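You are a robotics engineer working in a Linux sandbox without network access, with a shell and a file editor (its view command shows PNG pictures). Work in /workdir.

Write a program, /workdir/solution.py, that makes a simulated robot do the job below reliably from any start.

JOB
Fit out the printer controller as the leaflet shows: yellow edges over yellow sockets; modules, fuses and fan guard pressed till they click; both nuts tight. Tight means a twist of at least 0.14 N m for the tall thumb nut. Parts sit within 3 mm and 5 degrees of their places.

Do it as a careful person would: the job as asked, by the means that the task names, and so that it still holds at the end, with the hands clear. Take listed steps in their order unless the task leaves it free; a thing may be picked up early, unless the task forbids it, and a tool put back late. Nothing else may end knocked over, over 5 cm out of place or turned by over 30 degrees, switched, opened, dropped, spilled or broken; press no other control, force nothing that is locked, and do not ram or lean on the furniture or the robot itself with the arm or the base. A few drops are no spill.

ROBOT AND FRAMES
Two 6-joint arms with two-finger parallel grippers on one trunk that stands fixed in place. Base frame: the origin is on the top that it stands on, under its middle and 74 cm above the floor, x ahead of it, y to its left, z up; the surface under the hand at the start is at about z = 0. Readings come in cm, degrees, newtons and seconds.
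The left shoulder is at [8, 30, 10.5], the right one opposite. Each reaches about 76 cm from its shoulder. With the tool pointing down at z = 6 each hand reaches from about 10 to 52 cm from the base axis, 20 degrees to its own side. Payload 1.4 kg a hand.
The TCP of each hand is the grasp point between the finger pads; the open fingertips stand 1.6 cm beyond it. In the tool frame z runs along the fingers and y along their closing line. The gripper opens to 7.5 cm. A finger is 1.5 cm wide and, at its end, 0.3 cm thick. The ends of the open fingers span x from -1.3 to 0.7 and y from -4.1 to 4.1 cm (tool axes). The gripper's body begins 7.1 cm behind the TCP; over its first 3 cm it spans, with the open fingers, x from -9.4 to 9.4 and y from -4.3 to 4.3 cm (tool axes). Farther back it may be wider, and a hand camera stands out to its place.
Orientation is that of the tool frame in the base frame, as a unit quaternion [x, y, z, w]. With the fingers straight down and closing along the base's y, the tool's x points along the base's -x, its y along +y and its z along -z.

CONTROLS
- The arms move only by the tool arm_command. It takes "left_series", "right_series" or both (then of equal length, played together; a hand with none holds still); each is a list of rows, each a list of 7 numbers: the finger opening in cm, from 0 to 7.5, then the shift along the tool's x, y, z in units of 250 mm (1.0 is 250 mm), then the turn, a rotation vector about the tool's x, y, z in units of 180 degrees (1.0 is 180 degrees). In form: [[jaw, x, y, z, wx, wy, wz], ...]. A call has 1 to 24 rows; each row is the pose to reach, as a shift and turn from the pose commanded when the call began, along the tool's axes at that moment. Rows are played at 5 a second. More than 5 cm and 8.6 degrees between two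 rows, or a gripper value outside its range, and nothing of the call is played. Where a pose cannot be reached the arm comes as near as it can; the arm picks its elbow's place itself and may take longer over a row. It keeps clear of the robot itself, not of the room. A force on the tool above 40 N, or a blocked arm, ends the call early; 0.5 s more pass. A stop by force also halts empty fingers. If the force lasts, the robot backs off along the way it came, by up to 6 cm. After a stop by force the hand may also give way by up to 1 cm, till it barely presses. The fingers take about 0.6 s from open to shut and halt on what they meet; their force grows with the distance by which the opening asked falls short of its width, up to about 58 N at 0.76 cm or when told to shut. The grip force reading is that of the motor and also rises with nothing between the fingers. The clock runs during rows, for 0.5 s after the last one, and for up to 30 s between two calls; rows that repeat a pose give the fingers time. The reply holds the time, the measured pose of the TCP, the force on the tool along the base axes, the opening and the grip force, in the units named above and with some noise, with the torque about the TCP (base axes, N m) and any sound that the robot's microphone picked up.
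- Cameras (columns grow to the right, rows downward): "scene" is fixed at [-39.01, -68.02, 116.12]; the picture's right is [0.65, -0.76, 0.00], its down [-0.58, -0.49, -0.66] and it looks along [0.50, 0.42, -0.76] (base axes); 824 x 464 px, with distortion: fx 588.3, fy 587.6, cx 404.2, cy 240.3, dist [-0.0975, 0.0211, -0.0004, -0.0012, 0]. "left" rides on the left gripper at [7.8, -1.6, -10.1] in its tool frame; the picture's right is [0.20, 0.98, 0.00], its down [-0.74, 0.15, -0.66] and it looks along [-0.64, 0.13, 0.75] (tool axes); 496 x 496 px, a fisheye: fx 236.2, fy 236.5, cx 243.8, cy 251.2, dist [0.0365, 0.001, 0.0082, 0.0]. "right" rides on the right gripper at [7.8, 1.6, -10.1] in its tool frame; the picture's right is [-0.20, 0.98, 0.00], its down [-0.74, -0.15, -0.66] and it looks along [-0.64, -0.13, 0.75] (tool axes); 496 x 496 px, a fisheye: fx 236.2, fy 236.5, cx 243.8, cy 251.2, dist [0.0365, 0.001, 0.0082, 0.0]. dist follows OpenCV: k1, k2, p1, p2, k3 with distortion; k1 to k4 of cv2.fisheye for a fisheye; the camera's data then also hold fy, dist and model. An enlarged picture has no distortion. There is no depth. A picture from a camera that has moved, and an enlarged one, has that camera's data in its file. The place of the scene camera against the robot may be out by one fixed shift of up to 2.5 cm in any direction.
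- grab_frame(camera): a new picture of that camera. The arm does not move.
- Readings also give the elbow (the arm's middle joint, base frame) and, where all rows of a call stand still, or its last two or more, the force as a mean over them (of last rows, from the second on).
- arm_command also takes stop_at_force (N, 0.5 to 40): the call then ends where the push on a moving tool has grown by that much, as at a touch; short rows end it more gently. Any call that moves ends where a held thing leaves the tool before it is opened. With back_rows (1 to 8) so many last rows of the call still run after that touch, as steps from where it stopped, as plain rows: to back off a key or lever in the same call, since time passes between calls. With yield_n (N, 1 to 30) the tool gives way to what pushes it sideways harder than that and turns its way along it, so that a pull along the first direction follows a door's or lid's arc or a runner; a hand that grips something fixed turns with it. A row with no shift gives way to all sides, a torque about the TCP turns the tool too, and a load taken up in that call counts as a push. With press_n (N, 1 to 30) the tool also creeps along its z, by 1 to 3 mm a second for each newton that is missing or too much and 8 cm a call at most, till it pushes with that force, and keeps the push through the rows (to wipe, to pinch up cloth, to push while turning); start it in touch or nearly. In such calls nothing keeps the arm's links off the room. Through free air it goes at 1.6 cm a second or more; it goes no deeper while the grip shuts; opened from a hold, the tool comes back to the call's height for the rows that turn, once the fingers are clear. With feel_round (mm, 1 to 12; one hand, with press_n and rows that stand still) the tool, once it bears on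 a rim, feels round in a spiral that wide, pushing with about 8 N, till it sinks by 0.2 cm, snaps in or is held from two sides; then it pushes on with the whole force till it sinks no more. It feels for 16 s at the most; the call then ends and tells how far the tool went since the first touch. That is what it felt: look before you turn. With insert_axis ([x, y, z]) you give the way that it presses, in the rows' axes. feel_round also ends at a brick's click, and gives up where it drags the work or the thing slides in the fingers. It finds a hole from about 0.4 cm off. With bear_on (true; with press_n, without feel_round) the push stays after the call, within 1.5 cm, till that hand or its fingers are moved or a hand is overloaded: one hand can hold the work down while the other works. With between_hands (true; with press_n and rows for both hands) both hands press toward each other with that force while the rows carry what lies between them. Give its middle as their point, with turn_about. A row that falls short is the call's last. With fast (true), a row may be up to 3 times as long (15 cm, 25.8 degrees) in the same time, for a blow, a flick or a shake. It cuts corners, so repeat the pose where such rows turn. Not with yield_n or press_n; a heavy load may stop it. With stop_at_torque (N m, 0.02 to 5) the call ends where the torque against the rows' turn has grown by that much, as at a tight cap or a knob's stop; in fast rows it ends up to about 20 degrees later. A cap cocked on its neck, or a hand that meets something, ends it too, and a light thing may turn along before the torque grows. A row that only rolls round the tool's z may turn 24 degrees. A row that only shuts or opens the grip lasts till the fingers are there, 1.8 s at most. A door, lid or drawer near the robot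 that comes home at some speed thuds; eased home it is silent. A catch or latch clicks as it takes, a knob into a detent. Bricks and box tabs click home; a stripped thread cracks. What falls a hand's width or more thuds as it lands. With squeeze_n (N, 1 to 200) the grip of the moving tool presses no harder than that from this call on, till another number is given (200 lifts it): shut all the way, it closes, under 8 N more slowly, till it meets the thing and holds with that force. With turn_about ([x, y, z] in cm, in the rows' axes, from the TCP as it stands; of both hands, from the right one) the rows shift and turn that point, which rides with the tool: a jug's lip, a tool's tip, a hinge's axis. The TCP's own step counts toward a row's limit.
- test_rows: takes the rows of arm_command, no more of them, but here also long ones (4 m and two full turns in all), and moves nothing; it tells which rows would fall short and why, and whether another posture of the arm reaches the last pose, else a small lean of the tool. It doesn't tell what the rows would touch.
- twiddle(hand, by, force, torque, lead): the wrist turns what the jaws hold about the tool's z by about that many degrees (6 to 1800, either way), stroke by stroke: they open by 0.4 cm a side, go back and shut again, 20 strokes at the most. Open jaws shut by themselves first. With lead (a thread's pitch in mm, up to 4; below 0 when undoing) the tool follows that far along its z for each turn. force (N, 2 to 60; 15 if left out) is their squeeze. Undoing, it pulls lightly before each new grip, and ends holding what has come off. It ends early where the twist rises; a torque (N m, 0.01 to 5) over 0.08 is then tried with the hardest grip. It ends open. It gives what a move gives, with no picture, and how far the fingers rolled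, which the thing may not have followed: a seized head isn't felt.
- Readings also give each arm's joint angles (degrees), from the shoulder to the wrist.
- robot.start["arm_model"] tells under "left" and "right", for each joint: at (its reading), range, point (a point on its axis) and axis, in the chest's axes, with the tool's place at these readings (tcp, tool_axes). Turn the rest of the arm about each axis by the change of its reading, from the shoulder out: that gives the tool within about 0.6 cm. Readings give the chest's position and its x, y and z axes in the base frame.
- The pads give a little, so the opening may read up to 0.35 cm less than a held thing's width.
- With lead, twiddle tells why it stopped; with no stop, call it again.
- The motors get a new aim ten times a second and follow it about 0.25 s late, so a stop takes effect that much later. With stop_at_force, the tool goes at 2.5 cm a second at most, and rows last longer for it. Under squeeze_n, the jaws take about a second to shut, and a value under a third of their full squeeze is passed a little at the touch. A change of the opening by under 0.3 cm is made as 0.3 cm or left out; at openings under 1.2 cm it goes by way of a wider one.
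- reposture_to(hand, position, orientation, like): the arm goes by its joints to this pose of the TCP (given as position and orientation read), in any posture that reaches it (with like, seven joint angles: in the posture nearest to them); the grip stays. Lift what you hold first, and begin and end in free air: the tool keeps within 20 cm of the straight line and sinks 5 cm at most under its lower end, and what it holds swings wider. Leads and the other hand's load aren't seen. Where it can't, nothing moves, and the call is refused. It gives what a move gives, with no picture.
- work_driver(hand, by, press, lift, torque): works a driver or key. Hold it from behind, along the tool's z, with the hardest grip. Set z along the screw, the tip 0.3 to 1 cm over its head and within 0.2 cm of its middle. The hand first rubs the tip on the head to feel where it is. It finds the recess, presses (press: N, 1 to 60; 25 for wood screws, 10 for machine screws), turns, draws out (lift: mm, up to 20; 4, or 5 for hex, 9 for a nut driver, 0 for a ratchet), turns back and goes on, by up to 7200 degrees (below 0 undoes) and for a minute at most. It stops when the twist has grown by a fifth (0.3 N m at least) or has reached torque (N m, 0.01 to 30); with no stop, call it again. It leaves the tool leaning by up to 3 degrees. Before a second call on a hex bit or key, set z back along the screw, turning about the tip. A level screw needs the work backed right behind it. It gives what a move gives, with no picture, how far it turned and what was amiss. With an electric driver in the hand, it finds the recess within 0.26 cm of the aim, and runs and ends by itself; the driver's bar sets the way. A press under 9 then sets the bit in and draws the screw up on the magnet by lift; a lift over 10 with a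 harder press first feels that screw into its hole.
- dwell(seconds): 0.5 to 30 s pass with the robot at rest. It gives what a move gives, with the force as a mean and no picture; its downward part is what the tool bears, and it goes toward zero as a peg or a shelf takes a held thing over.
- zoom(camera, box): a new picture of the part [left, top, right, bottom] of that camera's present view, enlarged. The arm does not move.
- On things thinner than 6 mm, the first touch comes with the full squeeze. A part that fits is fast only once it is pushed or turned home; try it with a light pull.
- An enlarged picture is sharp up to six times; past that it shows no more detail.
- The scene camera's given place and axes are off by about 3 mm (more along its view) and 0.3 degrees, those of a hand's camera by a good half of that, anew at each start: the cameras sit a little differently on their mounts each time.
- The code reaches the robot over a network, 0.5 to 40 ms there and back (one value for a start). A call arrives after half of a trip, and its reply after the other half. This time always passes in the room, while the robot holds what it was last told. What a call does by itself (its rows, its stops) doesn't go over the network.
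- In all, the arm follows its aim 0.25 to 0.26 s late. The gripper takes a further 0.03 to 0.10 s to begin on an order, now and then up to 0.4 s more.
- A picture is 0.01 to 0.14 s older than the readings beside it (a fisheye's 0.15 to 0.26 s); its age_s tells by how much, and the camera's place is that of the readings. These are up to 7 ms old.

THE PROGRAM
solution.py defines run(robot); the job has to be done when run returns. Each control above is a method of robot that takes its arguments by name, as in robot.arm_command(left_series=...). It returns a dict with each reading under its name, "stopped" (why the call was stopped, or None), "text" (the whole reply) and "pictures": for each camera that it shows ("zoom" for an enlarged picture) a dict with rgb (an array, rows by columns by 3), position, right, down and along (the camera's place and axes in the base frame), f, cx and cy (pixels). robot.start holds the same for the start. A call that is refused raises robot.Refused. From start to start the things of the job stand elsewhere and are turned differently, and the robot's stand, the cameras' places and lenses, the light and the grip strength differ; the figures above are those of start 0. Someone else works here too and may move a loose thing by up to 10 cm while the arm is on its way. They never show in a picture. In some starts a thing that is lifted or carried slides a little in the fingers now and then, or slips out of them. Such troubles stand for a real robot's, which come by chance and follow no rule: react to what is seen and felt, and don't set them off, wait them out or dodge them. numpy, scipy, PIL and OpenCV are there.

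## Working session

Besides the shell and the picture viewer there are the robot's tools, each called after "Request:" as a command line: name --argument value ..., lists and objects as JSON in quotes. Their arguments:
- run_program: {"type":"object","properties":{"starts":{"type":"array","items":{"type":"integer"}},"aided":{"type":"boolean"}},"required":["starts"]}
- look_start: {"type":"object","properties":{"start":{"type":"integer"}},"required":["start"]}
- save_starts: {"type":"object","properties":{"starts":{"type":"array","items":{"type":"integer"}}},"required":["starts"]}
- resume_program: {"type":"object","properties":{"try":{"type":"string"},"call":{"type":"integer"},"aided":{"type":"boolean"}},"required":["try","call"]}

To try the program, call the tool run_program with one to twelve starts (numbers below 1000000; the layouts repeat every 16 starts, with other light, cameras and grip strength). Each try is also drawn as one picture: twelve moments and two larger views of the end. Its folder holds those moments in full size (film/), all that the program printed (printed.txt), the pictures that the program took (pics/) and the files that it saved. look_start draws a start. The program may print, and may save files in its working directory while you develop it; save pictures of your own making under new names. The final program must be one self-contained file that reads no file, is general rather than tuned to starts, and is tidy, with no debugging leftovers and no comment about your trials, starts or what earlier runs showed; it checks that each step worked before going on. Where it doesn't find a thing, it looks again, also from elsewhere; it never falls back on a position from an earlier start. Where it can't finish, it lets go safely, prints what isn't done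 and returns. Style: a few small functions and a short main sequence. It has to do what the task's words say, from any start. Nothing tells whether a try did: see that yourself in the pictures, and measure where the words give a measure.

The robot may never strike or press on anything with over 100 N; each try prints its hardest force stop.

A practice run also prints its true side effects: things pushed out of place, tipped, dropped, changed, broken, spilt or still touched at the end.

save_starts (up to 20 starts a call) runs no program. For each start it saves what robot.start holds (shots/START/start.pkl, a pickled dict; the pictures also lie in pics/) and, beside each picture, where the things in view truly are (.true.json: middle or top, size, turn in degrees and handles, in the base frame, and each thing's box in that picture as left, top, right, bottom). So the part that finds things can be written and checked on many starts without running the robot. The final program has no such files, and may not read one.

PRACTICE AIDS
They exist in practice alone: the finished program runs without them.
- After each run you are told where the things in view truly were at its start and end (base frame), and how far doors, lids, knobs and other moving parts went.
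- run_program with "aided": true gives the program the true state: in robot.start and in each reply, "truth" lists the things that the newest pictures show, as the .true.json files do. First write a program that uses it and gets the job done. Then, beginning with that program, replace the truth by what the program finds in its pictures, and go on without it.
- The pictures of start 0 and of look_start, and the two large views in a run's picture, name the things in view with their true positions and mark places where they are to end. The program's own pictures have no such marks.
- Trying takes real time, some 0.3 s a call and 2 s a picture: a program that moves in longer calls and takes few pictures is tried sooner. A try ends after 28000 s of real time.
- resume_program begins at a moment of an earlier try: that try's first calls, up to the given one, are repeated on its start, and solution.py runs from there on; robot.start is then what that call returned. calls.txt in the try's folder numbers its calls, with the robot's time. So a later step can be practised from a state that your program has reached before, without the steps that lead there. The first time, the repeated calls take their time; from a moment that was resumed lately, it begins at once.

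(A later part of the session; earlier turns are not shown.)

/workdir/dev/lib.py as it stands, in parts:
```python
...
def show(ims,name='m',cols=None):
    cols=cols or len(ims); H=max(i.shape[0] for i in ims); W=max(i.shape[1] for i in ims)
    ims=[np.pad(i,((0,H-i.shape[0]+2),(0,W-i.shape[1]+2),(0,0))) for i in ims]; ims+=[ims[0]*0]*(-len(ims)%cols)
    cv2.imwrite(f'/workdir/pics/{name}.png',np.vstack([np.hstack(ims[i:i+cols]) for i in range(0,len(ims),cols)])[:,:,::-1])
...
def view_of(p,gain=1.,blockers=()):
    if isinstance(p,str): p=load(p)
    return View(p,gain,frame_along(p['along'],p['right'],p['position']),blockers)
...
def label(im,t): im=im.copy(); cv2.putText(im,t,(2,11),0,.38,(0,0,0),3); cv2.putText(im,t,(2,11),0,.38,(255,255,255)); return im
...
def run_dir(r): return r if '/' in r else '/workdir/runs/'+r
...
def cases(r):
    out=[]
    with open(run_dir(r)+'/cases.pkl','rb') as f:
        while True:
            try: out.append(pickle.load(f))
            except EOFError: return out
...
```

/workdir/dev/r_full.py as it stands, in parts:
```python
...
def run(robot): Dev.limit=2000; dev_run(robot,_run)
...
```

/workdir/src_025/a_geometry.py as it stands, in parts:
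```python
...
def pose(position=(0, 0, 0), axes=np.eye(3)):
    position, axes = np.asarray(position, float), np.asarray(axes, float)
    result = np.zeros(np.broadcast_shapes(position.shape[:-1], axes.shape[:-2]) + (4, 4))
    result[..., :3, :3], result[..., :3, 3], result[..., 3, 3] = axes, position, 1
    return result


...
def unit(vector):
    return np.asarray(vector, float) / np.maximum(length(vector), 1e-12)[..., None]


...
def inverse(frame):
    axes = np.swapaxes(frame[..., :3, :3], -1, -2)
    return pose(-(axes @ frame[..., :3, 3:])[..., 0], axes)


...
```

```bash
cd /workdir; dev/lg 026_start49 415 432 3 170 | head -50; cd dev; export OMP_NUM_THREADS=1; cat > t3.py <<'EOF'
from lib import *
def im(run,call):
    f=glob.glob(run_dir(run)+'/my/%03d_*.png'%call)[0]; return label((255*np.clip(view_of(f).rgb,0,1)**.7).astype(np.uint8),'%s %s'%(run[-2:],os.path.basename(f)[:-4]))
if __name__=='__main__':
    size,cols=int(sys.argv[1]),int(sys.argv[2]); ims=[]
    for a in sys.argv[3:]:
        r,c=a.split(':'); run=r or run
        ims.append(cv2.resize(im(run,int(c)),(size,size),interpolation=cv2.INTER_AREA))
    show(ims,cols=cols)
EOF
cp t3.py im.py; python im.py 400 3 026_start49:85 :418 :421 026_start48:497 :498 :84 2>&1 | tail -1;  python im.py 400 3 026_start49:84 :85 :418 :421 026_start48:497 :498
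```

```text
415 ~ search drv <[44.86 -15.47 1.02 z(.25 -.02 -.97)] .03>
415 ~ search relay <[45.50 -15.26 -1.24 z(-.21 -.15 .97)] .13>
415 ~ search radio <[44.84 -15.25 -.97 z(.78 -.23 .59)] .10>
415 ~ search nut <[46.33 -14.90 -2.44 z(-.37 -.21 .91)] .10>
415 ~ search fan <[41.44 -15.89 -.86 z(-.03 -.00 1.00)] .02>
415 = identify (None, None)
415 inspect right drv [40.75 -18.25 .6]
416 r 9 j1.77 g1.78 f0 p [40.99 -16. 10.92] F [-2 -1 -1]
418 ~ search drv <[38.10 -17.78 2.12 z(.93 -.37 .05)] .55>
418 ~ search relay <[38.44 -17.30 1.54 z(.91 -.38 .15)] .44>
418 ~ search radio <[41.38 -16.61 -2.22 z(-.07 -.52 -.85)] .24>
418 ~ search nut <[41.44 -17.04 -.51 z(.01 1.00 -.00)] .29>
418 ~ search fan <[40.43 -17.96 -1.28 z(-.18 -.02 .98)] .15>
418 = identify (drv, [38.10 -17.78 2.12 z(.93 -.37 .05)])
419 r 18 j1.77 g1.78 f0 p [27.17 -40.24 22.76] F [-1 0 2]
420 l 22 j3.43 g3.43 f0 p [36.19 -17.45 5.53] F [-1 2 0]
420 take_hold left drv [38.10 -17.78 2.12 z(.93 -.37 .05)] 2.03
421 ~ track drv <[38.47 -17.60 2.25 z(.93 -.37 .08)] .16>
421 ~ search drv <[36.84 -17.96 1.79 z(-.00 -.00 1.00)] .39>
421 ~ fit drv <[36.80 -17.94 1.81 z(-.01 -.00 1.00)] .34>
421 SETBACK a part lies otherwise than it seemed
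422 l 2 j3.43 g3.43 f0 p [36.21 -17.45 5.53] F [-2 2 0]
423 l 7 j3.43 g3.43 f0 p [33.73 -16.67 8.38] F [-1 2 -2]
423 SETBACK a part lies otherwise than it seemed
423 take_stock
423 inspect right drv [39.17 -18.21 1.89]
424 l 21 j3.43 g3.43 f0 p [26.59 39.87 22.11] F [1 0 1]
425 r 16 j1.77 g1.78 f0 p [40.17 -18.41 12.27] F [-3 -1 0]
427 ~ search drv <[38.08 -17.82 2.08 z(.93 -.37 .05)] .50>
427 ~ search relay <[37.97 -17.85 2.78 z(.93 -.37 .05)] .35>
427 ~ search radio <[41.68 -15.97 -2.28 z(.00 -.36 -.93)] .28>
427 ~ search nut <[42.14 -16.24 -2.12 z(-.01 1.00 .03)] .26>
427 ~ search fan <[39.96 -20.45 .73 z(-.08 .13 -.99)] .12>
427 = identify (drv, [38.08 -17.82 2.08 z(.93 -.37 .05)])
428 r 16 j1.77 g1.78 f0 p [27.07 -40.01 22.53] F [0 0 0]
429 l 22 j3.43 g3.43 f0 p [36.27 -17.32 5.85] F [-2 4 0]
429 take_hold left drv [38.08 -17.82 2.08 z(.93 -.37 .05)] 2.03
430 ~ track drv <[38.58 -17.62 2.17 z(.93 -.37 .08)] .17>
430 ~ search drv <[36.84 -17.95 1.76 z(-.00 -.00 1.00)] .40>
430 ~ fit drv <[36.81 -17.94 1.76 z(-.01 -.00 1.00)] .34>
430 SETBACK a part lies otherwise than it seemed
431 l 2 j3.43 g3.43 f0 p [36.29 -17.33 5.85] F [-2 4 0]
432 l 7 j3.43 g3.43 f0 p [33.96 -16.36 8.74] F [2 -4 0]
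432 SETBACK a part lies otherwise than it seemed
432 take_stock
432 inspect right drv [39.15 -18.24 1.84]
IndexError: list index out of range
```

View /workdir/pics/m.png

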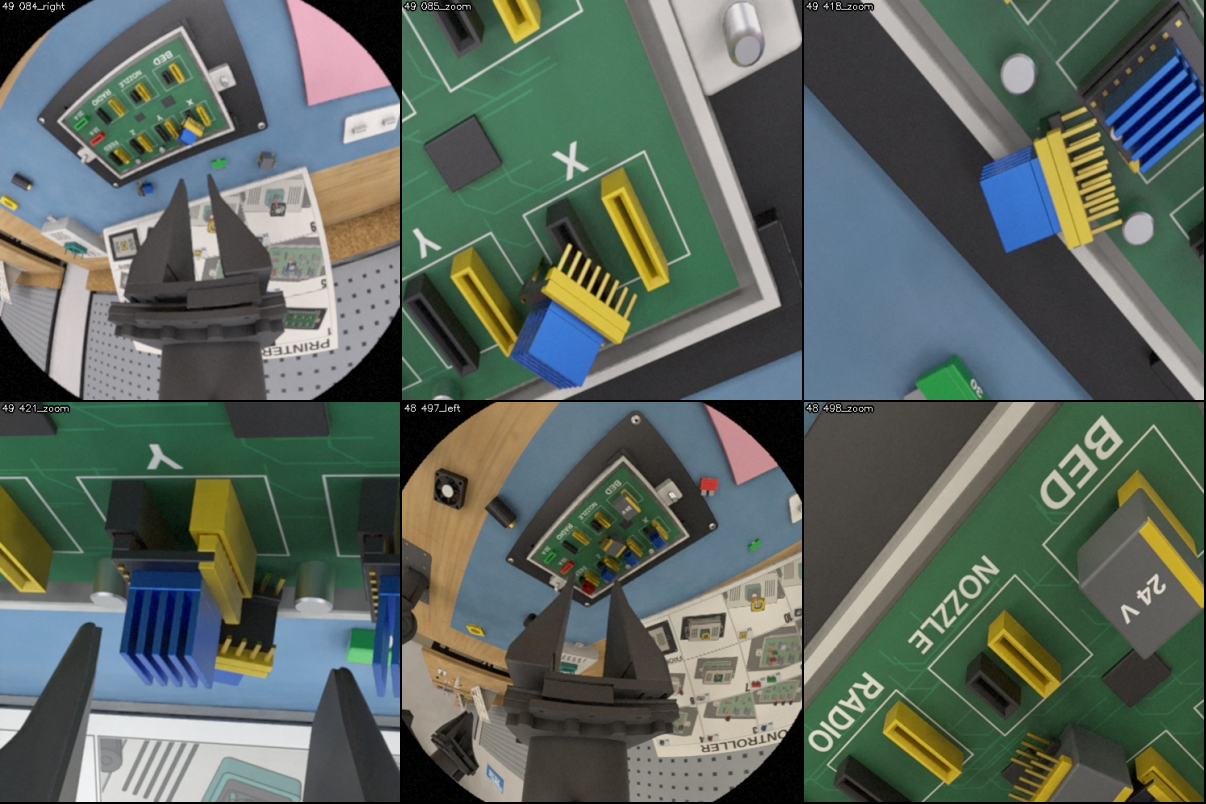

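```bash
cd /workdir; dev/lg 026_start60 694 737 3 170 | grep -v "search \(relay\|radio\|nut\|fan\)" | head -70; echo; dev/lg 026_start61 583 600 2 190
```

```text
694 ~ track shape <[34.45 -4.63 -.02 z(-.00 -.01 1.00)] .57>
694 ~ fit shape <[34.45 -4.63 -.02 z(-.00 -.01 1.00)] .57>
694 ~ fit2 radio <[31.29 -6.81 1.50 z(.00 -.01 1.00)] .56>
694 ~ track radio <[31.28 -6.87 1.57 z(.01 .01 1.00)] .60>
694 ~ track radio <[31.24 -6.50 1.68 z(.01 .00 1.00)] .54>
694 ~ fit2 radio <[31.29 -6.81 1.50 z(.00 -.01 1.00)] .55>
694 ~ fit2 radio <[31.29 -6.81 1.50 z(.00 -.01 1.00)] .56>
694 miss [-.06 -0. -.01] [-.2 .1 .3] v2 held [.02 .66 4.41 z(.01 .01 -1.00)]
694 DONE 6
694 STEP 7
694 inspect left green fuse [32.25 32.25 .6]
695 r 23 j3.59 g3.59 f0 p [27.86 -39.13 20.68] F [0 0 0]
696 l 13 j3.77 g3.77 f0 p [25.63 28.13 12.71] F [0 -1 1]
698 ~ search green fuse <[31.22 31.79 1.27 z(.57 .74 -.35)] .66>
698 = identify (green fuse, [31.22 31.79 1.27 z(.57 .74 -.35)])
699 l 15 j3.30 g3.27 f0 p [26.71 30.64 10.58] F [-2 0 -1]
700 l 15 j3.30 g3.27 f0 p [32.09 32.95 5.87] F [-1 0 2]
700 take_hold left green fuse [31.22 31.79 1.27 z(.57 .74 -.35)] 1.90
701 ~ track green fuse <[31.22 31.35 .96 z(.57 .72 -.38)] .48>
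701 ~ track green fuse <[31.21 31.37 .85 z(.59 .73 -.34)] .47>
702 l 6 j3.30 g3.27 f0 p [31.8 32.2 4.29] F [-1 1 1]
703 ~ track green fuse <[31.18 31.25 .93 z(.58 .72 -.37)] .47>
703 ~ track green fuse <[31.18 31.28 .83 z(.60 .73 -.34)] .48>
704 l 7 j3.30 g3.27 f0 p [31.54 31.97 2.37] F [0 0 2]
705 l 6 j3.30 g3.27 f0 p [31.53 32.02 2.45] F [0 0 0]
705 = close_in [31.15 31.19 1.04 z(.60 .73 -.34)]
706 l 2 j.00 g.00 f46 p [31.52 31.93 2.56] F [2 1 0]
707 l 2 j3.30 g3.30 f0 p [31.44 31.91 2.48] F [2 0 -1]
708 l 6 j3.30 g3.30 f0 p [31.71 32.2 2.51] F [-1 0 0]
709 l 6 j3.30 g3.30 f0 p [31.78 32.12 2.58] F [0 0 0]
710 l 2 j.00 g.00 f46 p [31.75 32.09 2.6] F [1 -1 -1]
711 l 2 j3.30 g3.30 f0 p [31.71 32.12 2.62] F [-1 -1 -1]
712 l 6 j3.30 g3.30 f0 p [31.75 32.26 2.41] F [2 0 0]
713 l 6 j3.30 g3.30 f0 p [31.72 32.11 2.55] F [-1 0 -1]
714 l 2 j.00 g.00 f46 p [31.74 32.18 2.58] F [0 0 0]
715 l 2 j3.30 g3.30 f0 p [31.74 32.13 2.55] F [-1 -1 0]
716 l 7 j3.30 g3.30 f0 p [32.09 32.86 6.59] F [1 1 -1]
716 SETBACK the fingers didnt meet a part
716 take_stock
716 inspect left green fuse [31.76 32.48 1.15]
717 l 8 j3.30 g3.30 f0 p [32.37 33.9 11.58] F [0 0 -1]
719 ~ search green fuse <[30.76 31.79 .55 z(.62 .73 -.29)] .59>
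719 = identify (green fuse, [30.73 31.68 .86 z(.62 .73 -.29)])
720 l 8 j3.30 g3.30 f0 p [31.25 32.55 5.55] F [0 -1 2]
720 take_hold left green fuse [30.73 31.68 .86 z(.62 .73 -.29)] 1.90
721 ~ track green fuse <[30.53 31.79 .64 z(.64 .73 -.24)] .51>
721 ~ track green fuse <[30.52 31.76 .70 z(.64 .73 -.24)] .52>
722 l 6 j3.30 g3.30 f0 p [30.87 32.43 4.38] F [2 1 -1]
723 ~ track green fuse <[30.62 31.75 .69 z(.62 .73 -.28)] .53>
723 ~ track green fuse <[30.60 31.75 .56 z(.64 .73 -.21)] .48>
724 l 7 j3.30 g3.30 f0 p [30.82 32.5 2.45] F [0 -2 0]
725 l 6 j3.30 g3.30 f0 p [31. 32.3 2.6] F [0 0 -1]
725 = close_in [30.58 31.68 .83 z(.62 .73 -.28)]
726 l 2 j.00 g.00 f45 p [31.03 32.33 2.62] F [0 0 -1]
727 l 2 j3.30 g3.30 f0 p [31.03 32.27 2.64] F [-1 0 0]
728 l 6 j3.30 g3.30 f0 p [31.02 32.49 2.47] F [1 -1 1]
729 l 6 j3.30 g3.30 f0 p [31.11 32.36 2.53] F [-1 0 0]
730 l 2 j.00 g.00 f46 p [31.14 32.37 2.52] F [0 0 0]
731 l 2 j3.30 g3.30 f0 p [31.14 32.37 2.54] F [-2 1 0]
732 l 6 j3.30 g3.30 f0 p [31.09 32.51 2.61] F [-1 0 -1]
733 l 2 j.00 g.00 f46 p [31.09 32.51 2.6] F [-1 0 -1]
734 l 2 j3.30 g3.30 f0 p [31.1 32.51 2.6] F [-2 -1 1]
735 l 7 j3.30 g3.30 f0 p [31.27 32.73 6.82] F [0 -1 -1]
735 SETBACK the fingers didnt meet a part
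735 take_stock
735 inspect left green fuse [31.31 32.36 .78]
736 l 9 j3.30 g3.30 f0 p [33.54 32.39 11.22] F [-1 0 0]

583 r 17 j.00 g1.77 f55 p [33.35 -20.16 10.96] F [2 -1 0]
585 l 22 j1.90 g1.86 f0 p [30.56 -13.37 11.7] F [0 1 1]
585 take_hold left red fuse [33.67 -19.94 10.68 z(-.03 .99 .14)] .50
586 SETBACK a part lies otherwise than it seemed
587 l 2 j1.90 g1.86 f0 p [30.55 -13.36 11.68] F [1 -1 1]
588 l 7 j1.90 g1.86 f0 p [29.07 -9.7 11.83] F [1 -2 -2]
588 SETBACK a part lies otherwise than it seemed
588 take_stock
589 r 2 j.00 g1.77 f56 p [33.34 -20.15 10.97] F [2 -1 0]
590 hand_over right (-1.00, -5.60, 1.53)
591 l 21 j1.90 g1.86 f0 p [26.89 39.77 22.2] F [0 -1 -1]
592 r 15 j.00 g1.77 f56 p [30. 14.96 13.03] F [-4 -2 0]
594 l 15 j3.30 g3.10 f0 p [26.52 14.95 19.72] F [4 14 12]
594 take_hold left red fuse [30.25 14.83 10.88 z(-.85 -.23 .47)] 1.90
595 SETBACK the arm cant make a move
596 l 2 j3.30 g3.10 f0 p [26.51 14.96 19.72] F [5 14 11]
596 SETBACK the arm cant make a move
596 take_stock
597 r 2 j.00 g1.77 f56 p [30.13 14.38 11.77] F [-2 -12 -10]
598 hand_over right (-1.00, -5.60, 1.53)
598 SETBACK no clear way
598 take_stock
599 r 2 j.00 g1.77 f56 p [30.11 14.38 11.75] F [-2 -13 -10]
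600 hand_over right (-1.00, -5.60, 1.53)
600 SETBACK no clear way
600 take_stock
```

```bash
cd /workdir; dev/lg 026_start63 864 975 2 170 | grep -v "^[0-9]* [lr] 6 j.00" | cut -c1-150 | head -70
```

```text
864 miss [.02 .03 -.05] [-1. -.9 .2] v2 held [-.66 -.13 5.77 z(.03 -.01 -1.00)]
864 DONE 8
864 STEP 9
864 inspect right lid [40.75 -42. .6]
865 l 17 j2.88 g2.88 f0 p [27.35 39.67 21.74] F [0 -1 -1]
866 r 11 j1.21 g1.21 f0 p [35.44 -31.4 15.41] F [0 0 0]
868 = identify (lid, [39.23 -41.60 -.01 z(-.00 .00 1.00)])
869 r 12 j6.20 g6.16 f0 p [39.03 -41.75 8.45] F [-1 0 -1]
869 take_hold right lid [39.23 -41.60 -.01 z(-.00 .00 1.00)] 4.80
871 r 6 j6.20 g6.16 f0 p [39.05 -41.58 7.11] F [1 -1 0]
873 r 7 j6.20 g6.16 f0 p [38.89 -41.72 5.27] F [0 1 1]
874 r 2 j.00 g4.73 f51 p [38.91 -41.71 5.25] F [-1 0 2]
875 r 2 j.00 g4.73 f52 p [38.91 -41.71 5.25] F [-1 0 2]
876 r 7 j.00 g4.73 f52 p [38.86 -41.45 8.66] F [0 0 -2]
878 r 15 j.00 g.00 f40 p [38.67 -26.55 12.96] F [-3 -1 -1] stopped in row 5 (right hand) the held thing left the tool
878 SETBACK a part has slipped out
878 take_stock
879 r 2 j.00 g.00 f40 p [38.64 -26.53 12.96] F [0 0 0]
880 r 2 j1.70 g1.70 f0 p [38.64 -26.52 12.97] F [1 1 1]
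880 inspect right lid [38.89 -26.65 .6]
881 r 8 j1.70 g1.70 f0 p [34.18 -27.95 19.99] F [1 0 1]
883 = identify (None, None)
883 inspect right lid [41.75 -36.75 .6]
884 r 8 j1.70 g1.70 f0 p [38.58 -38.69 18.76] F [-2 0 -2]
886 = identify (lid, [39.41 -36.24 .05 z(-.00 .01 1.00)])
887 r 16 j6.20 g6.25 f0 p [35.45 -36.48 13.03] F [0 0 1]
888 r 15 j6.20 g6.25 f0 p [39.47 -36.16 8.22] F [-2 1 0]
888 take_hold right lid [39.41 -36.24 .05 z(-.00 .01 1.00)] 4.80
890 r 6 j6.20 g6.25 f0 p [39.39 -35.62 7.06] F [-1 0 2]
892 r 7 j6.20 g6.25 f0 p [39.43 -35.59 5.1] F [0 0 1]
893 r 6 j6.20 g6.25 f0 p [39.43 -35.6 5.06] F [1 -1 0]
894 r 2 j.00 g4.73 f52 p [39.44 -35.58 5.07] F [3 0 -1]
895 r 2 j.00 g4.73 f52 p [39.44 -35.58 5.07] F [3 -2 0]
896 r 7 j.00 g4.73 f52 p [39.43 -35.49 8.52] F [2 -1 -2]
898 r 16 j.00 g4.73 f52 p [33.29 -19. 12.54] F [3 2 0]
899 r 16 j.00 g4.73 f52 p [28.43 -9.95 9.92] F [1 2 -1]
899 post_watcher
900 l 18 j2.88 g2.88 f0 p [30.77 8.56 14.13] F [-1 1 1]
902 miss [-.12 .11 3.61] [-.7 1.1 .1] v2 held [-.30 .05 4.99 z(.01 -.01 -1.00)]
903 r 7 j.00 g4.73 f52 p [28.25 -10.23 8.24] F [1 2 2]
907 miss [-.48 -0. 1.63] [.5 -.2 0.] v2 held [-.26 .08 4.94 z(.01 -.01 -1.00)]
912 miss [.31 -0. 1.55] [.3 -.2 .4] v2 held [-.28 .11 5.10 z(-.01 -.01 -1.00)]
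917 miss [.01 .09 1.53] [-.8 -1. -.2] v2 held [-.32 -.01 5.08 z(.01 .01 -1.00)]
917 press_home
918 r 12 press_n 4 j.00 g4.73 f52 p [28.65 -10.28 8.17] F [1 2 7]
920 miss [-.13 .08 1.39] [-.8 0. -.1] v2 held [-.32 .04 4.99 z(.01 -.00 -1.00)]
921 r 6 press_n 8, feel_round 2 j.00 g4.73 f52 p [28.43 -10.24 7.55] F [2 3 5] the right tool went since the first touch [-.2, .01, -.67] | stopped in
922 r 8 press_n 1 j.00 g4.73 f52 p [28.41 -10.23 7.57] F [1 2 3]
924 miss [-.25 .17 .88] [5. -1.1 1.1] v2 held [-.63 .08 5.01 z(.08 -.00 -1.00)]
924 = press_home False
927 miss [-.15 .23 2.2] [4.9 -1.1 .2] v2 held [-.65 .05 5.03 z(.09 -.01 -1.00)]
932 miss [-.17 .31 1.82] [.7 .1 .6] v2 held [-.61 .10 5.08 z(.07 -.02 -1.00)]
937 miss [.07 .38 1.67] [-.4 -.1 .3] v2 held [-.63 .07 5.09 z(.08 -.00 -1.00)]
942 miss [.08 -.82 1.69] [-.4 -.4 .2] v2 held [-.63 .07 5.13 z(.08 .00 -1.00)]
947 miss [-.05 .42 1.89] [.5 .3 -.1] v2 held [-.64 .06 4.85 z(.10 -.01 -1.00)]
951 miss [-.01 -.46 1.57] [-.6 0. .2] v2 held [-.64 .08 5.12 z(.08 -.00 -1.00)]
956 miss [.04 .41 1.79] [-.8 -.2 -.3] v2 held [-.61 .02 4.95 z(.09 -.00 -1.00)]
960 miss [-.01 -.56 1.73] [.6 0. .3] v2 held [-.65 .08 5.10 z(.08 .00 -1.00)]
965 miss [.08 .41 1.72] [-.5 -.3 -.1] v2 held [-.64 .02 5.05 z(.08 .00 -1.00)]
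970 miss [-.09 .37 1.87] [.6 .4 0.] v2 held [-.62 .05 4.97 z(.09 -.01 -1.00)]
972 SETBACK it cant be brought over its place
972 take_stock
973 r 2 j.00 g4.73 f52 p [28.77 -10.86 8.45] F [-1 -1 -2]
975 l 19 j2.88 g2.88 f0 p [27.02 39.48 22.15] F [0 0 -2]
```

```bash
cd /workdir; dev/lg 026_start63 927 960 2 120 | grep -v miss | head -24;  dev/lg 026_start63 975 1130 1 100 | grep miss | head -32 | cut -c1-60 | paste - - ; cd dev; export OMP_NUM_THREADS=1;  python im.py 400 3 026_start60:698 :703 :723 026_start61:593 :595 026_start63:942
```

```text
928 r 6 j.00 g4.73 f52 p [28.4 -9.68 8.51] F [0 -1 -2]
929 r 6 j.00 g4.73 f52 p [28.55 -10.06 8.39] F [0 2 -1]
930 r 6 j.00 g4.73 f52 p [28.58 -10.06 8.41] F [2 2 -1]
933 r 6 j.00 g4.73 f52 p [28.7 -10.44 8.39] F [-2 -2 -2]
934 r 6 j.00 g4.73 f52 p [28.69 -10.32 8.4] F [-2 -2 -2]
935 r 6 j.00 g4.73 f52 p [28.69 -10.33 8.34] F [-1 -3 0]
938 r 6 j.00 g4.73 f52 p [28.74 -10.79 8.47] F [2 2 -1]
939 r 6 j.00 g4.73 f52 p [28.58 -10.77 8.39] F [0 -1 -1]
940 r 6 j.00 g4.73 f52 p [28.76 -10.66 8.47] F [-2 -2 -2]
943 r 6 j.00 g4.73 f52 p [28.64 -9.77 8.48] F [-1 -1 -2]
944 r 6 j.00 g4.73 f51 p [28.79 -9.89 8.46] F [1 2 0]
945 r 6 j.00 g4.73 f52 p [28.7 -9.98 8.55] F [0 1 -2]
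948 r 6 j.00 g4.73 f52 p [28.77 -10.28 8.41] F [0 1 -1]
949 r 6 j.00 g4.73 f52 p [28.74 -10.38 8.43] F [2 1 -2]
952 r 6 j.00 g4.73 f52 p [28.56 -9.77 8.59] F [-1 -1 -2]
953 r 6 j.00 g4.73 f52 p [28.78 -10.02 8.7] F [0 0 -1]
954 r 6 j.00 g4.73 f52 p [28.77 -9.97 8.62] F [-2 -1 -1]
957 r 6 j.00 g4.73 f52 p [28.84 -10.37 8.69] F [1 1 -1]
958 r 6 j.00 g4.73 f52 p [28.76 -10.52 8.55] F [2 3 0]
979 miss [0. .51 3.23] [.1 .2 -0.] v2	982 miss [-.04 .43 1.4] [-1.6 .3 -.1] v2
986 miss [.09 -1.08 1.85] [.9 -.6 -.4] v2	991 miss [.08 .42 1.79] [-.3 -.2 -.1] v2
996 miss [.04 .39 1.72] [.2 -.1 -.2] v2	1001 miss [-.16 -.88 1.82] [.2 .4 .1] v2
1006 miss [-.02 .36 1.92] [.5 0. .2] v2	1010 miss [.1 .42 1.56] [-.8 -.2 -.1] v2
1013 miss [-.04 -.97 1.85] [-.1 -0. .1] v2	1018 miss [-.04 .42 1.65] [-.5 -.4 -.2] v2
1026 miss [.04 .5 3.24] [.4 .5 .1] v2	1031 miss [.02 .41 1.84] [.2 -.2 .2] v2
1035 miss [-.01 -.87 1.64] [-.6 -.1 .2] v2	1040 miss [.09 .42 1.88] [-.7 -.3 -.2] v2
1045 miss [-.19 -.55 1.79] [.5 .4 0.] v2	1049 miss [-0. .42 1.92] [.6 -.2 .1] v2
1054 miss [.09 .42 1.6] [-.5 0. .1] v2	1058 miss [-.04 -.9 1.62] [-.4 -.1 .1] v2
1063 miss [-.07 .39 1.69] [-.8 .2 -0.] v2	1068 miss [.04 .39 1.83] [.5 .1 0.] v2
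1078 miss [-.17 .57 3.18] [-.3 -.5 .1] v2	1083 miss [.01 -.79 1.68] [-.5 .6 -.4] v2
1088 miss [-.04 .43 1.53] [0. 0. -.1] v2	1093 miss [-.13 -.62 1.84] [-.3 .5 .3] v2
1098 miss [-.07 .4 1.72] [.1 -.2 0.] v2	1103 miss [.09 .4 1.88] [.3 0. .1] v2
1108 miss [.06 -.78 1.77] [-.1 -.2 .1] v2	1113 miss [-.07 .44 1.71] [-.2 -.3 .1] v2
1118 miss [.04 -.53 1.8] [-.3 .2 -.1] v2	1123 miss [-.2 .25 1.87] [.3 -.1 .7] v2
```

View /workdir/pics/m.png

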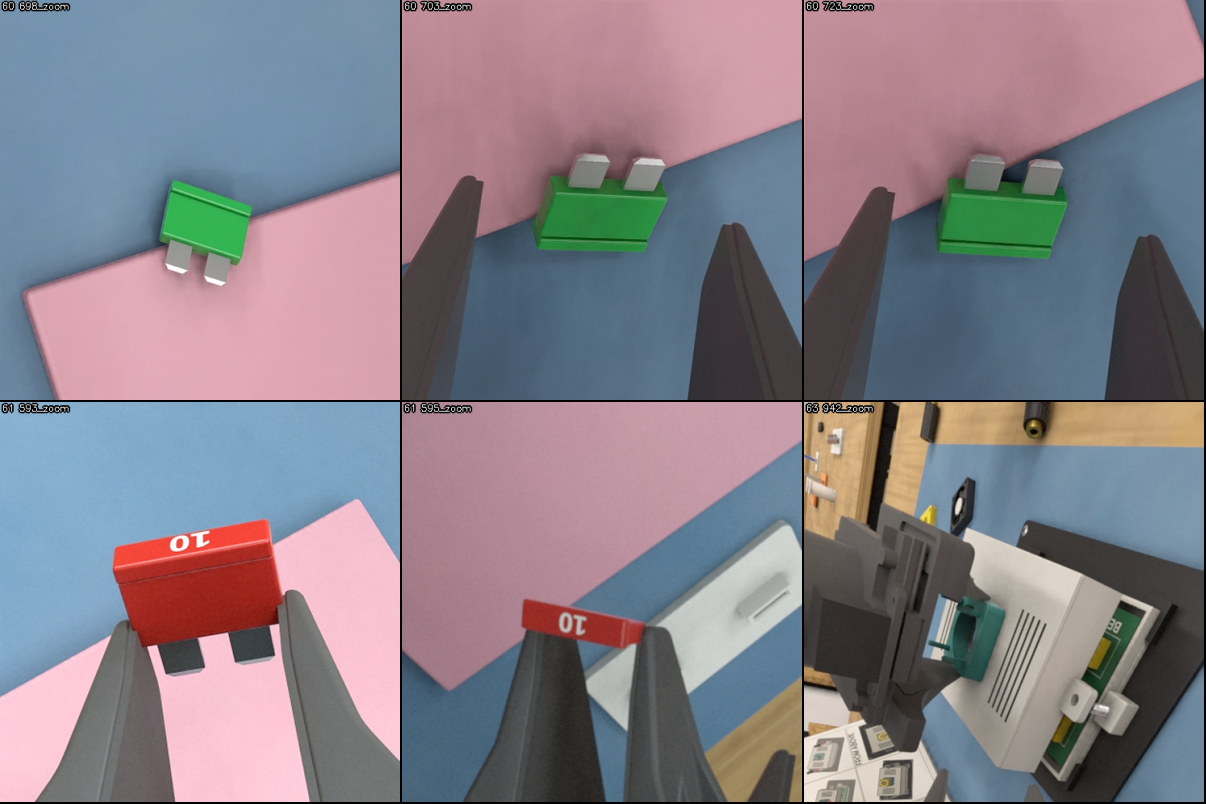

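```bash
cd /workdir; dev/lg 026_start63 931 947 3 110 | grep "shape\|miss" ; dev/lg 026_start54 760 790 3 110 | grep "shape\|miss\|SETB" | head -20; cat src/d_vision.py | sed -n 1,188p
```

```text
931 ~ track shape <[29.13 -10.53 -.15 z(.01 .02 1.00)] .65>
931 ~ fit shape <[29.12 -10.54 -.19 z(.01 .02 1.00)] .64>
932 ~ track shape <[29.06 -9.99 -.11 z(-.00 .00 1.00)] .52>
932 ~ fit shape <[29.06 -9.99 -.11 z(-.00 .00 1.00)] .52>
932 miss [-.17 .31 1.82] [.7 .1 .6] v2 held [-.61 .10 5.08 z(.07 -.02 -1.00)]
936 ~ track shape <[29.11 -10.89 -.08 z(-.00 .01 1.00)] .67>
936 ~ fit shape <[29.10 -10.89 -.09 z(-.00 .01 1.00)] .67>
937 ~ track shape <[29.06 -9.98 -.11 z(-.00 .00 1.00)] .54>
937 ~ fit shape <[29.06 -9.98 -.11 z(-.00 .00 1.00)] .54>
937 miss [.07 .38 1.67] [-.4 -.1 .3] v2 held [-.63 .07 5.09 z(.08 -.00 -1.00)]
941 ~ track shape <[29.12 -9.99 .00 z(.00 -.00 1.00)] .96>
941 ~ fit shape <[29.12 -9.99 -.01 z(-.00 .00 1.00)] .96>
942 ~ track shape <[29.06 -9.97 -.11 z(-.00 .00 1.00)] .56>
942 ~ fit shape <[29.06 -9.97 -.11 z(-.00 .00 1.00)] .56>
942 miss [.08 -.82 1.69] [-.4 -.4 .2] v2 held [-.63 .07 5.13 z(.08 .00 -1.00)]
946 ~ track shape <[29.20 -10.43 .13 z(.00 -.01 1.00)] .73>
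946 ~ fit shape <[29.21 -10.42 .15 z(.00 -.01 1.00)] .72>
947 ~ track shape <[29.06 -9.98 -.10 z(-.00 .00 1.00)] .52>
947 ~ fit shape <[29.06 -9.98 -.10 z(-.00 .00 1.00)] .52>
947 miss [-.05 .42 1.89] [.5 .3 -.1] v2 held [-.64 .06 4.85 z(.10 -.01 -1.00)]
763 ~ track shape <[33.82 20.81 .17 z(.00 .00 1.00)] .26>
763 ~ fit shape <[33.82 20.81 .17 z(.00 .00 1.00)] .26>
764 ~ track shape <[34.11 19.81 .05 z(-.00 .00 1.00)] .56>
764 ~ fit shape <[34.11 19.81 .05 z(-.00 .00 1.00)] .56>
764 miss [-.25 -.42 2.44] [-2. .5 .1] v2 held [1.30 .02 5.74 z(-.59 .01 -.81)]
768 ~ track shape <[33.84 20.77 .15 z(.00 -.00 1.00)] .24>
768 ~ fit shape <[33.84 20.78 .16 z(.00 -.00 1.00)] .24>
768 SETBACK a parts place cant be made out
774 ~ track shape <[33.92 20.68 .18 z(.00 -.00 1.00)] .33>
774 ~ fit shape <[33.92 20.68 .18 z(.00 -.00 1.00)] .33>
775 ~ track shape <[34.16 19.89 .07 z(-.00 .00 1.00)] .54>
775 ~ fit shape <[34.16 19.89 .07 z(-.00 .00 1.00)] .53>
775 miss [-.31 -.14 3.33] [-.1 .6 -.3] v2 held [1.30 .07 5.62 z(-.58 .01 -.81)]
778 ~ track shape <[33.85 20.87 .27 z(-.00 -.00 1.00)] .27>
778 ~ fit shape <[33.85 20.87 .28 z(-.00 -.00 1.00)] .27>
779 ~ track shape <[34.16 19.89 .07 z(-.00 .00 1.00)] .54>
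779 ~ fit shape <[34.16 19.89 .07 z(-.00 .00 1.00)] .54>
779 miss [-.12 .05 1.58] [-.2 .2 -.1] v2 held [1.25 .01 5.76 z(-.58 .01 -.82)]
782 ~ track shape <[33.81 20.80 .22 z(.00 -.00 1.00)] .23>
782 ~ fit shape <[33.81 20.80 .23 z(.00 -.00 1.00)] .23>
# ---------------------------------------------------------------- finding a shape in a picture

CELLS, FINER = 28, 3  # a template's width in cells, and the pixels across a cell
OVERRUN = 0.8  # how much less an outer edge counts where the shape's own colour goes on beyond it


class View:
    """A picture, the pose of its camera and the shapes that are known to be in the way."""

    def __init__(self, picture, gain, camera, blockers=()):
        self.rgb = (picture["rgb"] * (gain / 255)).astype(np.float32)
        self.focal, self.middle, self.fisheye = picture["f"], np.array([picture["cx"], picture["cy"]]), picture.get("dist")
        self.camera, self.blockers, self.blurs = camera, list(blockers), {}

    @property
    def eye(self):
        return self.camera[:3, 3]

    def pixels(self, points):
        return self.project(moved(inverse(self.camera), points))

    def project(self, local):
        if self.fisheye is None:
            return self.middle + self.focal * local[..., :2] / np.maximum(local[..., 2:], 1e-3)
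        angle = np.arctan2(length(local[..., :2]), local[..., 2]).clip(0, 1.6)[..., None]
        return self.middle + self.focal * unit(local[..., :2]) * angle * np.polyval([*self.fisheye[::-1], 1], angle ** 2)

    def shows(self, points, margin=3):
        """Which points are in the picture and not hidden by a blocker."""
        pixels, flat = self.pixels(points), points.reshape(-1, 3)
        shown = ((pixels > margin) & (pixels < np.array(self.rgb.shape[1::-1]) - 1 - margin)).all(-1)
        for shape, frame in self.blockers:
            rays = (flat - self.eye) @ frame[:3, :3]
            shown &= (shape.cast(moved(inverse(frame), self.eye), rays)[0] > 1).reshape(shown.shape)
        return shown

    def sample(self, pixels, step):
        """The colours at pixels that lie about a step apart."""
        level = max(0, round(2 * np.log2(max(step, 1))))
        if level not in self.blurs:
            self.blurs[level] = cv2.GaussianBlur(self.rgb, (0, 0), 0.6 * 2 ** (level / 2))
        return cv2.remap(self.blurs[level], pixels.astype(np.float32), None, cv2.INTER_LINEAR, borderMode=cv2.BORDER_REPLICATE)

    def facing(self, point):
        """Axes that look from the camera straight at a point."""
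        return frame_along(point - self.eye, self.camera[:3, 0])


def grid(count, step):
    """A square of points about the origin of the xy plane."""
    line = (np.arange(count) - (count - 1) / 2) * step
    return np.stack([*np.meshgrid(line, line), np.zeros((count, count))], -1)


def pooled(image):
    return cv2.resize(image, None, fx=1 / FINER, fy=1 / FINER, interpolation=cv2.INTER_AREA).reshape(
        len(image) // FINER, len(image) // FINER, -1)


def evidence(rgb):
    """For each colour, the log odds that a pixel shows it rather than some background."""
    alike = likeness(rgb, RANGES)
    odds = np.log((alike + 0.03) / ((alike * BACKGROUND).max(-1, keepdims=True) + 0.03))
    return odds * (np.array(COLOURS) != "hole")


def patch(view, frame, cell, cells, colours):
    """Evidence of colours and of edge directions in a square that faces the camera."""
    points = moved(frame, grid(cells * FINER, cell / FINER))
    rgb = view.sample(view.pixels(points), cell / FINER * view.focal / length(frame[:3, 3] - view.eye))
    across, down = (cv2.Sobel(rgb ** 0.75, -1, *order) / 8 for order in ((1, 0), (0, 1)))
    edges = np.dstack([(across ** 2 - down ** 2).sum(2), 2 * (across * down).sum(2)])
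    edges = cv2.GaussianBlur(edges / (length(edges)[..., None] + 0.02 ** 2), (0, 0), 0.6 * FINER)
    shown = view.shows(moved(frame, grid(cells, cell)))
    return pooled(np.dstack([evidence(rgb)[..., colours], edges])) * shown[..., None]


def open_edges(shape, eye, among):
    """Those of some edge points that the shape doesn't hide itself."""
    rays = shape.points[among] - eye
    return among[(1 - shape.cast(eye, rays)[0]) * length(rays) < 0.012]


def template(shape, frame, distance, cell):
    """What patch() should show of a shape that has this pose in the patch's frame."""
    eye, back = np.array([0, 0, -distance]), inverse(frame)
    hit = shape.cast(moved(back, eye), (grid(CELLS * 2, cell / 2) - eye).reshape(-1, 3) @ frame[:3, :3])[1]
    cover = (hit[:, None] == np.unique(shape.colours)).reshape(CELLS, 2, CELLS, 2, -1).mean((1, 3))
    shown = open_edges(shape, moved(back, eye), shape.facing_edges(moved(back, eye)))
    start, end = (moved(frame, shape.points[shown] + share * shape.tangents[shown]) - eye for share in (0, 0.01))
    start, end = (points[:, :2] / points[:, 2:] * distance / cell + CELLS / 2 for points in (start, end))
    inside = ((start > 0) & (start < CELLS)).all(1)
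    direction = (end - start)[inside] @ (1, 1j)
    edges = np.zeros((CELLS, CELLS), complex)
    np.add.at(edges, tuple(start[inside].astype(int).T[::-1]), -(direction / (abs(direction) + 1e-9)) ** 2)
    edges *= 6 / np.maximum(abs(edges), 1)
    return np.dstack([cover, edges.real, edges.imag]).astype(np.float32)


def best_shifts(view, shape, templates, frame, cell, spread):
    """For each template its best score, and where in the frame's plane it lies then."""
    side = 2 * int(np.ceil(spread / cell)) + 1
    features = patch(view, frame, cell, CELLS + side - 1, np.unique(shape.colours))
    windows = np.lib.stride_tricks.sliding_window_view(features, templates.shape[1:])
    scores = templates.reshape(len(templates), -1) @ windows.reshape(side ** 2, -1).T
    return scores.max(1), grid(side, cell).reshape(-1, 3)[scores.argmax(1)]


class Outline:
    """The edge points of a shape that a view should show, with the colours on either side of each."""

    def __init__(self, view, shape, frame, most=700):
        eye = moved(inverse(frame), view.eye)
        among = shape.facing_edges(eye)
        among = among[view.shows(moved(frame, shape.points[among]), 5)]
        self.thinning = len(among) // (2 * most) + 1
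        among = open_edges(shape, eye, among[:: self.thinning])
        self.view, self.points, self.tangents = view, shape.points[among], shape.tangents[among]
        rays = self.points - eye
        aside = unit(np.cross(self.tangents, rays)) * length(rays)[:, None] * 1.5 / view.focal
        sides = shape.cast(eye, np.concatenate([rays - aside, rays + aside]))[1].reshape(2, -1)
        self.ranges = RANGES[np.where(sides == NOTHING, sides[::-1], sides)][:, :, None, None]
        self.bare = (sides == NOTHING)[..., None]

    def match(self, frame, reach, pivot):
        """For each point: its slopes, how many pixels off its edge shows, what weight that has, and how clear it is."""
        pixels = self.view.pixels(moved(frame, self.points))
        tangents = unit(self.view.pixels(moved(frame, self.points + 0.01 * self.tangents)) - pixels)
        normals, step = tangents[:, ::-1] * (1, -1), max(0.75, reach / 5)
        offsets = np.arange(-int(2 * reach / step) - 2, int(2 * reach / step) + 3) * step
        line = pixels[:, None] + offsets[:, None] * normals[:, None]
        one, other = (self.view.sample(line + side * max(step, 1) * tangents[:, None], step) for side in (-1, 1))
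        rgb = (one + other) / 2
        across = length(np.gradient(rgb ** 0.75, axis=1)) * max(1, 1 / step)
        crossing = across > length(one ** 0.75 - other ** 0.75)
        peak = (across >= np.roll(across, 1, 1)) & (across > np.roll(across, -1, 1)) & (abs(offsets) < offsets[-2])
        alike = np.array([np.roll(likeness(rgb, ranges)[..., 0], shift, 1) for ranges, shift in zip(self.ranges, (2, -2))])
        strength = peak * crossing * np.where(self.bare, 1, 0.25 + 0.75 * alike).prod(0) * across ** 2 / (across ** 2 + 0.018 ** 2)
        weights = strength * (1 - OVERRUN * self.bare * alike).prod(0) * np.exp(-0.5 * (offsets / reach) ** 2)
        rows, best = np.arange(len(pixels)), weights.argmax(1).clip(1, len(offsets) - 2)
        low, top, high = (across[rows, best + k] for k in (-1, 0, 1))
        found = offsets[best] + step * np.clip(0.5 * (low - high) / np.minimum(low - 2 * top + high, -1e-9), -0.5, 0.5)
        return self.slopes(frame, normals, pivot), found, weights[rows, best] ** 2 / (weights.sum(1) + 0.03), strength[rows, best]

    def slopes(self, frame, normals, pivot):
        """How many pixels each edge moves for a shift of the shape and for a turn about the pivot."""
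        local = inverse(self.view.camera) @ frame
        points = moved(local, self.points)
        pull = np.column_stack([normals, -(normals * points[:, :2]).sum(1) / points[:, 2]]) @ local[:3, :3]
        pull *= self.view.focal / points[:, 2:]
        return np.hstack([pull, np.cross(self.points - pivot, pull)])


@dataclass
class Sighting:
    frame: np.ndarray
    share: float = 0.0  # of the edge points that should show, how many were found
    count: int = 0

    @property
    def weight(self):
        return (self.share - 0.12) * self.count


def weightiest(sightings):
    return max(sightings, key=lambda sighting: sighting.weight)


def fit(view, shape, start, reach, leeway=(0.5, 10), also=()):
    """Draws a shape's edges onto those of a picture, and of any further ones, from about reach cm away. What they leave
    open stays within about the leeway (cm, degrees) of the start."""
    frame, stiffness = start, 1 / np.repeat([leeway[0], np.radians(leeway[1])], 3) ** 2
    first = max(2.0, reach * view.focal / length(moved(start, shape.centre) - view.eye))
    for count, reach in enumerate([*np.geomspace(first, 1.5, 7), 1.5]):
        if count % 3 == 0:
            outlines = [outline for each in (view, *also) if len((outline := Outline(each, shape, frame)).points) >= 12]
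            if not outlines:
                return Sighting(start)
            pivot = pose(outlines[0].points.mean(0))
        slopes, found, weights, strength = map(np.concatenate, zip(*(outline.match(frame, reach, pivot[:3, 3]) for outline in outlines)))
        home, change = to_twist(inverse(frame @ pivot) @ start @ pivot), np.zeros(6)
        for _ in range(5):
            weighted = slopes.T * (weights / (0.16 * reach ** 2 + (found - slopes @ change) ** 2))
            change = np.linalg.solve(weighted @ slopes + np.diag(stiffness), weighted @ found + stiffness * home)
        frame = frame @ pivot @ from_twist(change) @ inverse(pivot)
    return Sighting(frame, np.mean(strength * np.exp(-0.5 * (found - slopes @ change) ** 2)), len(found) * outlines[0].thinning)
```

```bash
cd /workdir/dev; export OMP_NUM_THREADS=1; cat > t4.py <<'EOF'
from lib import *
for r in sorted(glob.glob('/workdir/runs/02[56]_*')):
    cs=cases(r); out=[]
    for i,c in enumerate(cs):
        if c['fn']=='fit' and c['shape']=='lid' and c['also'] and i+2<len(cs) and cs[i+1]['fn']=='track' and cs[i+1]['shape']=='lid' and cs[i+2]['fn']=='track':
            B=[T for s,T in c['blockers']][-1]@pose(.03*Z); b1=max(cs[i-4:i-2],key=lambda c:(c['share']-.12)*c['count']); b2=cs[i-1]
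            m=[(inverse(B)@cs[i+k]['frame'])[:3,3]-(0,0,1.6) for k in (1,2)]
            ray=unit(B[:3,3]-c['also'][0]['camera'][:3,3])
            out.append('%d b1 %.2f/%d b2 %.2f/%d hold %s side %s %.2f ray %s'%(c['call'],b1['share'],b1['count'],b2['share'],b2['count'],m[0].round(2),m[1].round(2),cs[i+2]['share'],ray.round(1)))
    if out: print(r[-11:]); print('  '+'\n  '.join(out[-2:] if '63' not in r else out[:10]))
EOF
python t4.py
```

```text
025_start17
  664 b1 0.52/281 b2 0.70/823 hold [-0.02 -0.05  0.11] side [-0.12  0.02 -0.  ] 0.78 ray [ 0.7 -0.3 -0.6]
  668 b1 0.54/415 b2 0.65/735 hold [ 0.06 -0.12 -0.04] side [-0.02 -0.05 -0.04] 0.82 ray [ 0.7 -0.3 -0.6]
025_start20
  1191 b1 0.63/427 b2 0.66/618 hold [-0.07 -0.08  0.05] side [-0.03  0.11  0.25] 0.75 ray [ 0.1 -0.7 -0.8]
  1195 b1 0.54/494 b2 0.67/632 hold [-0.19 -0.09 -0.19] side [-0.05  0.12  0.1 ] 0.79 ray [ 0.  -0.6 -0.8]
025_start23
  853 b1 0.62/352 b2 0.49/896 hold [ 0.04  0.01 -0.11] side [-0.06  0.1   0.  ] 0.75 ray [ 0.5 -0.4 -0.7]
  857 b1 0.65/411 b2 0.48/860 hold [-0.    0.03 -0.07] side [-0.04  0.09 -0.01] 0.79 ray [ 0.5 -0.4 -0.7]
025_start24
  934 b1 0.51/307 b2 0.75/517 hold [-0.05 -0.07 -0.08] side [-0.03  0.02  0.07] 0.74 ray [ 0.  -0.5 -0.8]
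  938 b1 0.56/413 b2 0.77/540 hold [-0.1  -0.08 -0.04] side [-0.07  0.03 -0.  ] 0.77 ray [ 0.  -0.5 -0.8]
025_start25
  626 b1 0.58/690 b2 0.47/1031 hold [-0.02  0.06  0.06] side [-0.02  0.1   0.  ] 0.84 ray [ 0.5 -0.7 -0.5]
  630 b1 0.54/850 b2 0.40/1063 hold [-0.04  0.03 -0.  ] side [-0.06  0.12 -0.05] 0.79 ray [ 0.5 -0.7 -0.5]
025_start31
  770 b1 0.67/350 b2 0.63/648 hold [-0.03  0.31  0.11] side [-0.03  0.24  0.59] 0.56 ray [ 0.2 -0.7 -0.7]
  774 b1 0.91/306 b2 0.47/773 hold [ 0.02 -0.04  0.13] side [-0.03  0.35  0.18] 0.66 ray [ 0.2 -0.7 -0.7]
025_start35
  690 b1 0.64/733 b2 0.63/1011 hold [-0.02 -0.05 -0.02] side [-0.02  0.12  0.06] 0.72 ray [ 0.2 -0.7 -0.7]
  694 b1 0.61/857 b2 0.68/928 hold [-0.03 -0.04 -0.04] side [-0.02  0.11  0.02] 0.70 ray [ 0.2 -0.7 -0.7]
026_start34
  892 b1 0.58/731 b2 0.38/863 hold [ 0.    0.03 -0.02] side [-0.09  0.16  0.02] 0.71 ray [ 0.6 -0.6 -0.6]
  896 b1 0.60/844 b2 0.37/863 hold [-0.01  0.04 -0.02] side [-0.09  0.16  0.  ] 0.72 ray [ 0.6 -0.6 -0.6]
026_start53
  833 b1 0.55/658 b2 0.59/606 hold [-0.04 -0.02 -0.03] side [0.05 0.12 0.03] 0.79 ray [-0.1 -0.8 -0.6]
  837 b1 0.52/709 b2 0.59/628 hold [-0.06  0.01 -0.03] side [ 0.03  0.14 -0.05] 0.79 ray [-0.1 -0.8 -0.6]
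026_start54
  852 b1 0.38/369 b2 0.56/801 hold [ 0.06 -0.15 -0.06] side [-0.07  0.02  0.24] 0.76 ray [ 0.6 -0.3 -0.7]
  856 b1 0.53/412 b2 0.62/694 hold [ 0.03 -0.12 -0.07] side [-0.06 -0.04 -0.03] 0.79 ray [ 0.6 -0.3 -0.7]
026_start55
  702 b1 0.43/292 b2 0.60/708 hold [-0.03 -0.12  0.03] side [-0.09  0.05  0.06] 0.77 ray [ 0.1 -0.6 -0.8]
  706 b1 0.69/326 b2 0.64/703 hold [-0.1  -0.1  -0.02] side [-0.07  0.03  0.04] 0.81 ray [ 0.1 -0.6 -0.8]
026_start56
  743 b1 0.56/357 b2 0.43/1242 hold [-0.06 -0.01 -0.03] side [-0.14  0.1   0.01] 0.76 ray [ 0.7 -0.4 -0.5]
  747 b1 0.58/433 b2 0.45/1244 hold [-0.01  0.03 -0.08] side [-0.13  0.09 -0.01] 0.76 ray [ 0.7 -0.4 -0.5]
026_start59
  810 b1 0.45/269 b2 0.37/1224 hold [ 0.01  0.01 -0.22] side [-0.1   0.07  0.04] 0.74 ray [ 0.6 -0.3 -0.7]
  814 b1 0.63/400 b2 0.35/1259 hold [-0.01 -0.   -0.03] side [-0.07  0.08  0.01] 0.74 ray [ 0.6 -0.3 -0.7]
026_start63
  902 b1 0.80/211 b2 0.56/1528 hold [-0.12  0.11  3.58] side [-0.4  -0.05  3.1 ] 0.73 ray [ 0.2 -0.8 -0.6]
  907 b1 0.76/292 b2 0.55/1054 hold [-0.45  0.03  1.54] side [-0.49 -0.38  1.45] 0.80 ray [ 0.1 -0.8 -0.6]
  912 b1 0.79/465 b2 0.46/1302 hold [0.37 0.01 1.63] side [ 0.3  -0.2   1.45] 0.77 ray [ 0.2 -0.8 -0.6]
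  917 b1 0.75/311 b2 0.54/1012 hold [-0.05  0.06  1.59] side [-0.04 -0.26  1.65] 0.79 ray [ 0.1 -0.8 -0.6]
  920 b1 0.74/298 b2 0.54/1001 hold [-0.14  0.09  1.36] side [-0.14 -0.37  1.45] 0.80 ray [ 0.1 -0.8 -0.6]
  924 b1 0.62/229 b2 0.52/911 hold [-0.21  0.18  0.89] side [-0.26  0.    0.8 ] 0.76 ray [ 0.2 -0.8 -0.6]
  927 b1 0.70/382 b2 0.55/1458 hold [-0.13  0.22  2.22] side [-0.27  0.05  2.08] 0.71 ray [ 0.2 -0.8 -0.6]
  932 b1 0.65/325 b2 0.52/1057 hold [-0.1   0.35  1.88] side [-0.16 -0.17  1.6 ] 0.78 ray [ 0.2 -0.8 -0.6]
  937 b1 0.67/334 b2 0.54/1050 hold [0.1  0.39 1.74] side [ 0.02 -0.5   1.58] 0.79 ray [ 0.2 -0.8 -0.6]
  942 b1 0.96/282 b2 0.56/1236 hold [ 0.12 -0.8   1.81] side [ 0.05 -0.75  1.72] 0.77 ray [ 0.2 -0.8 -0.6]
```

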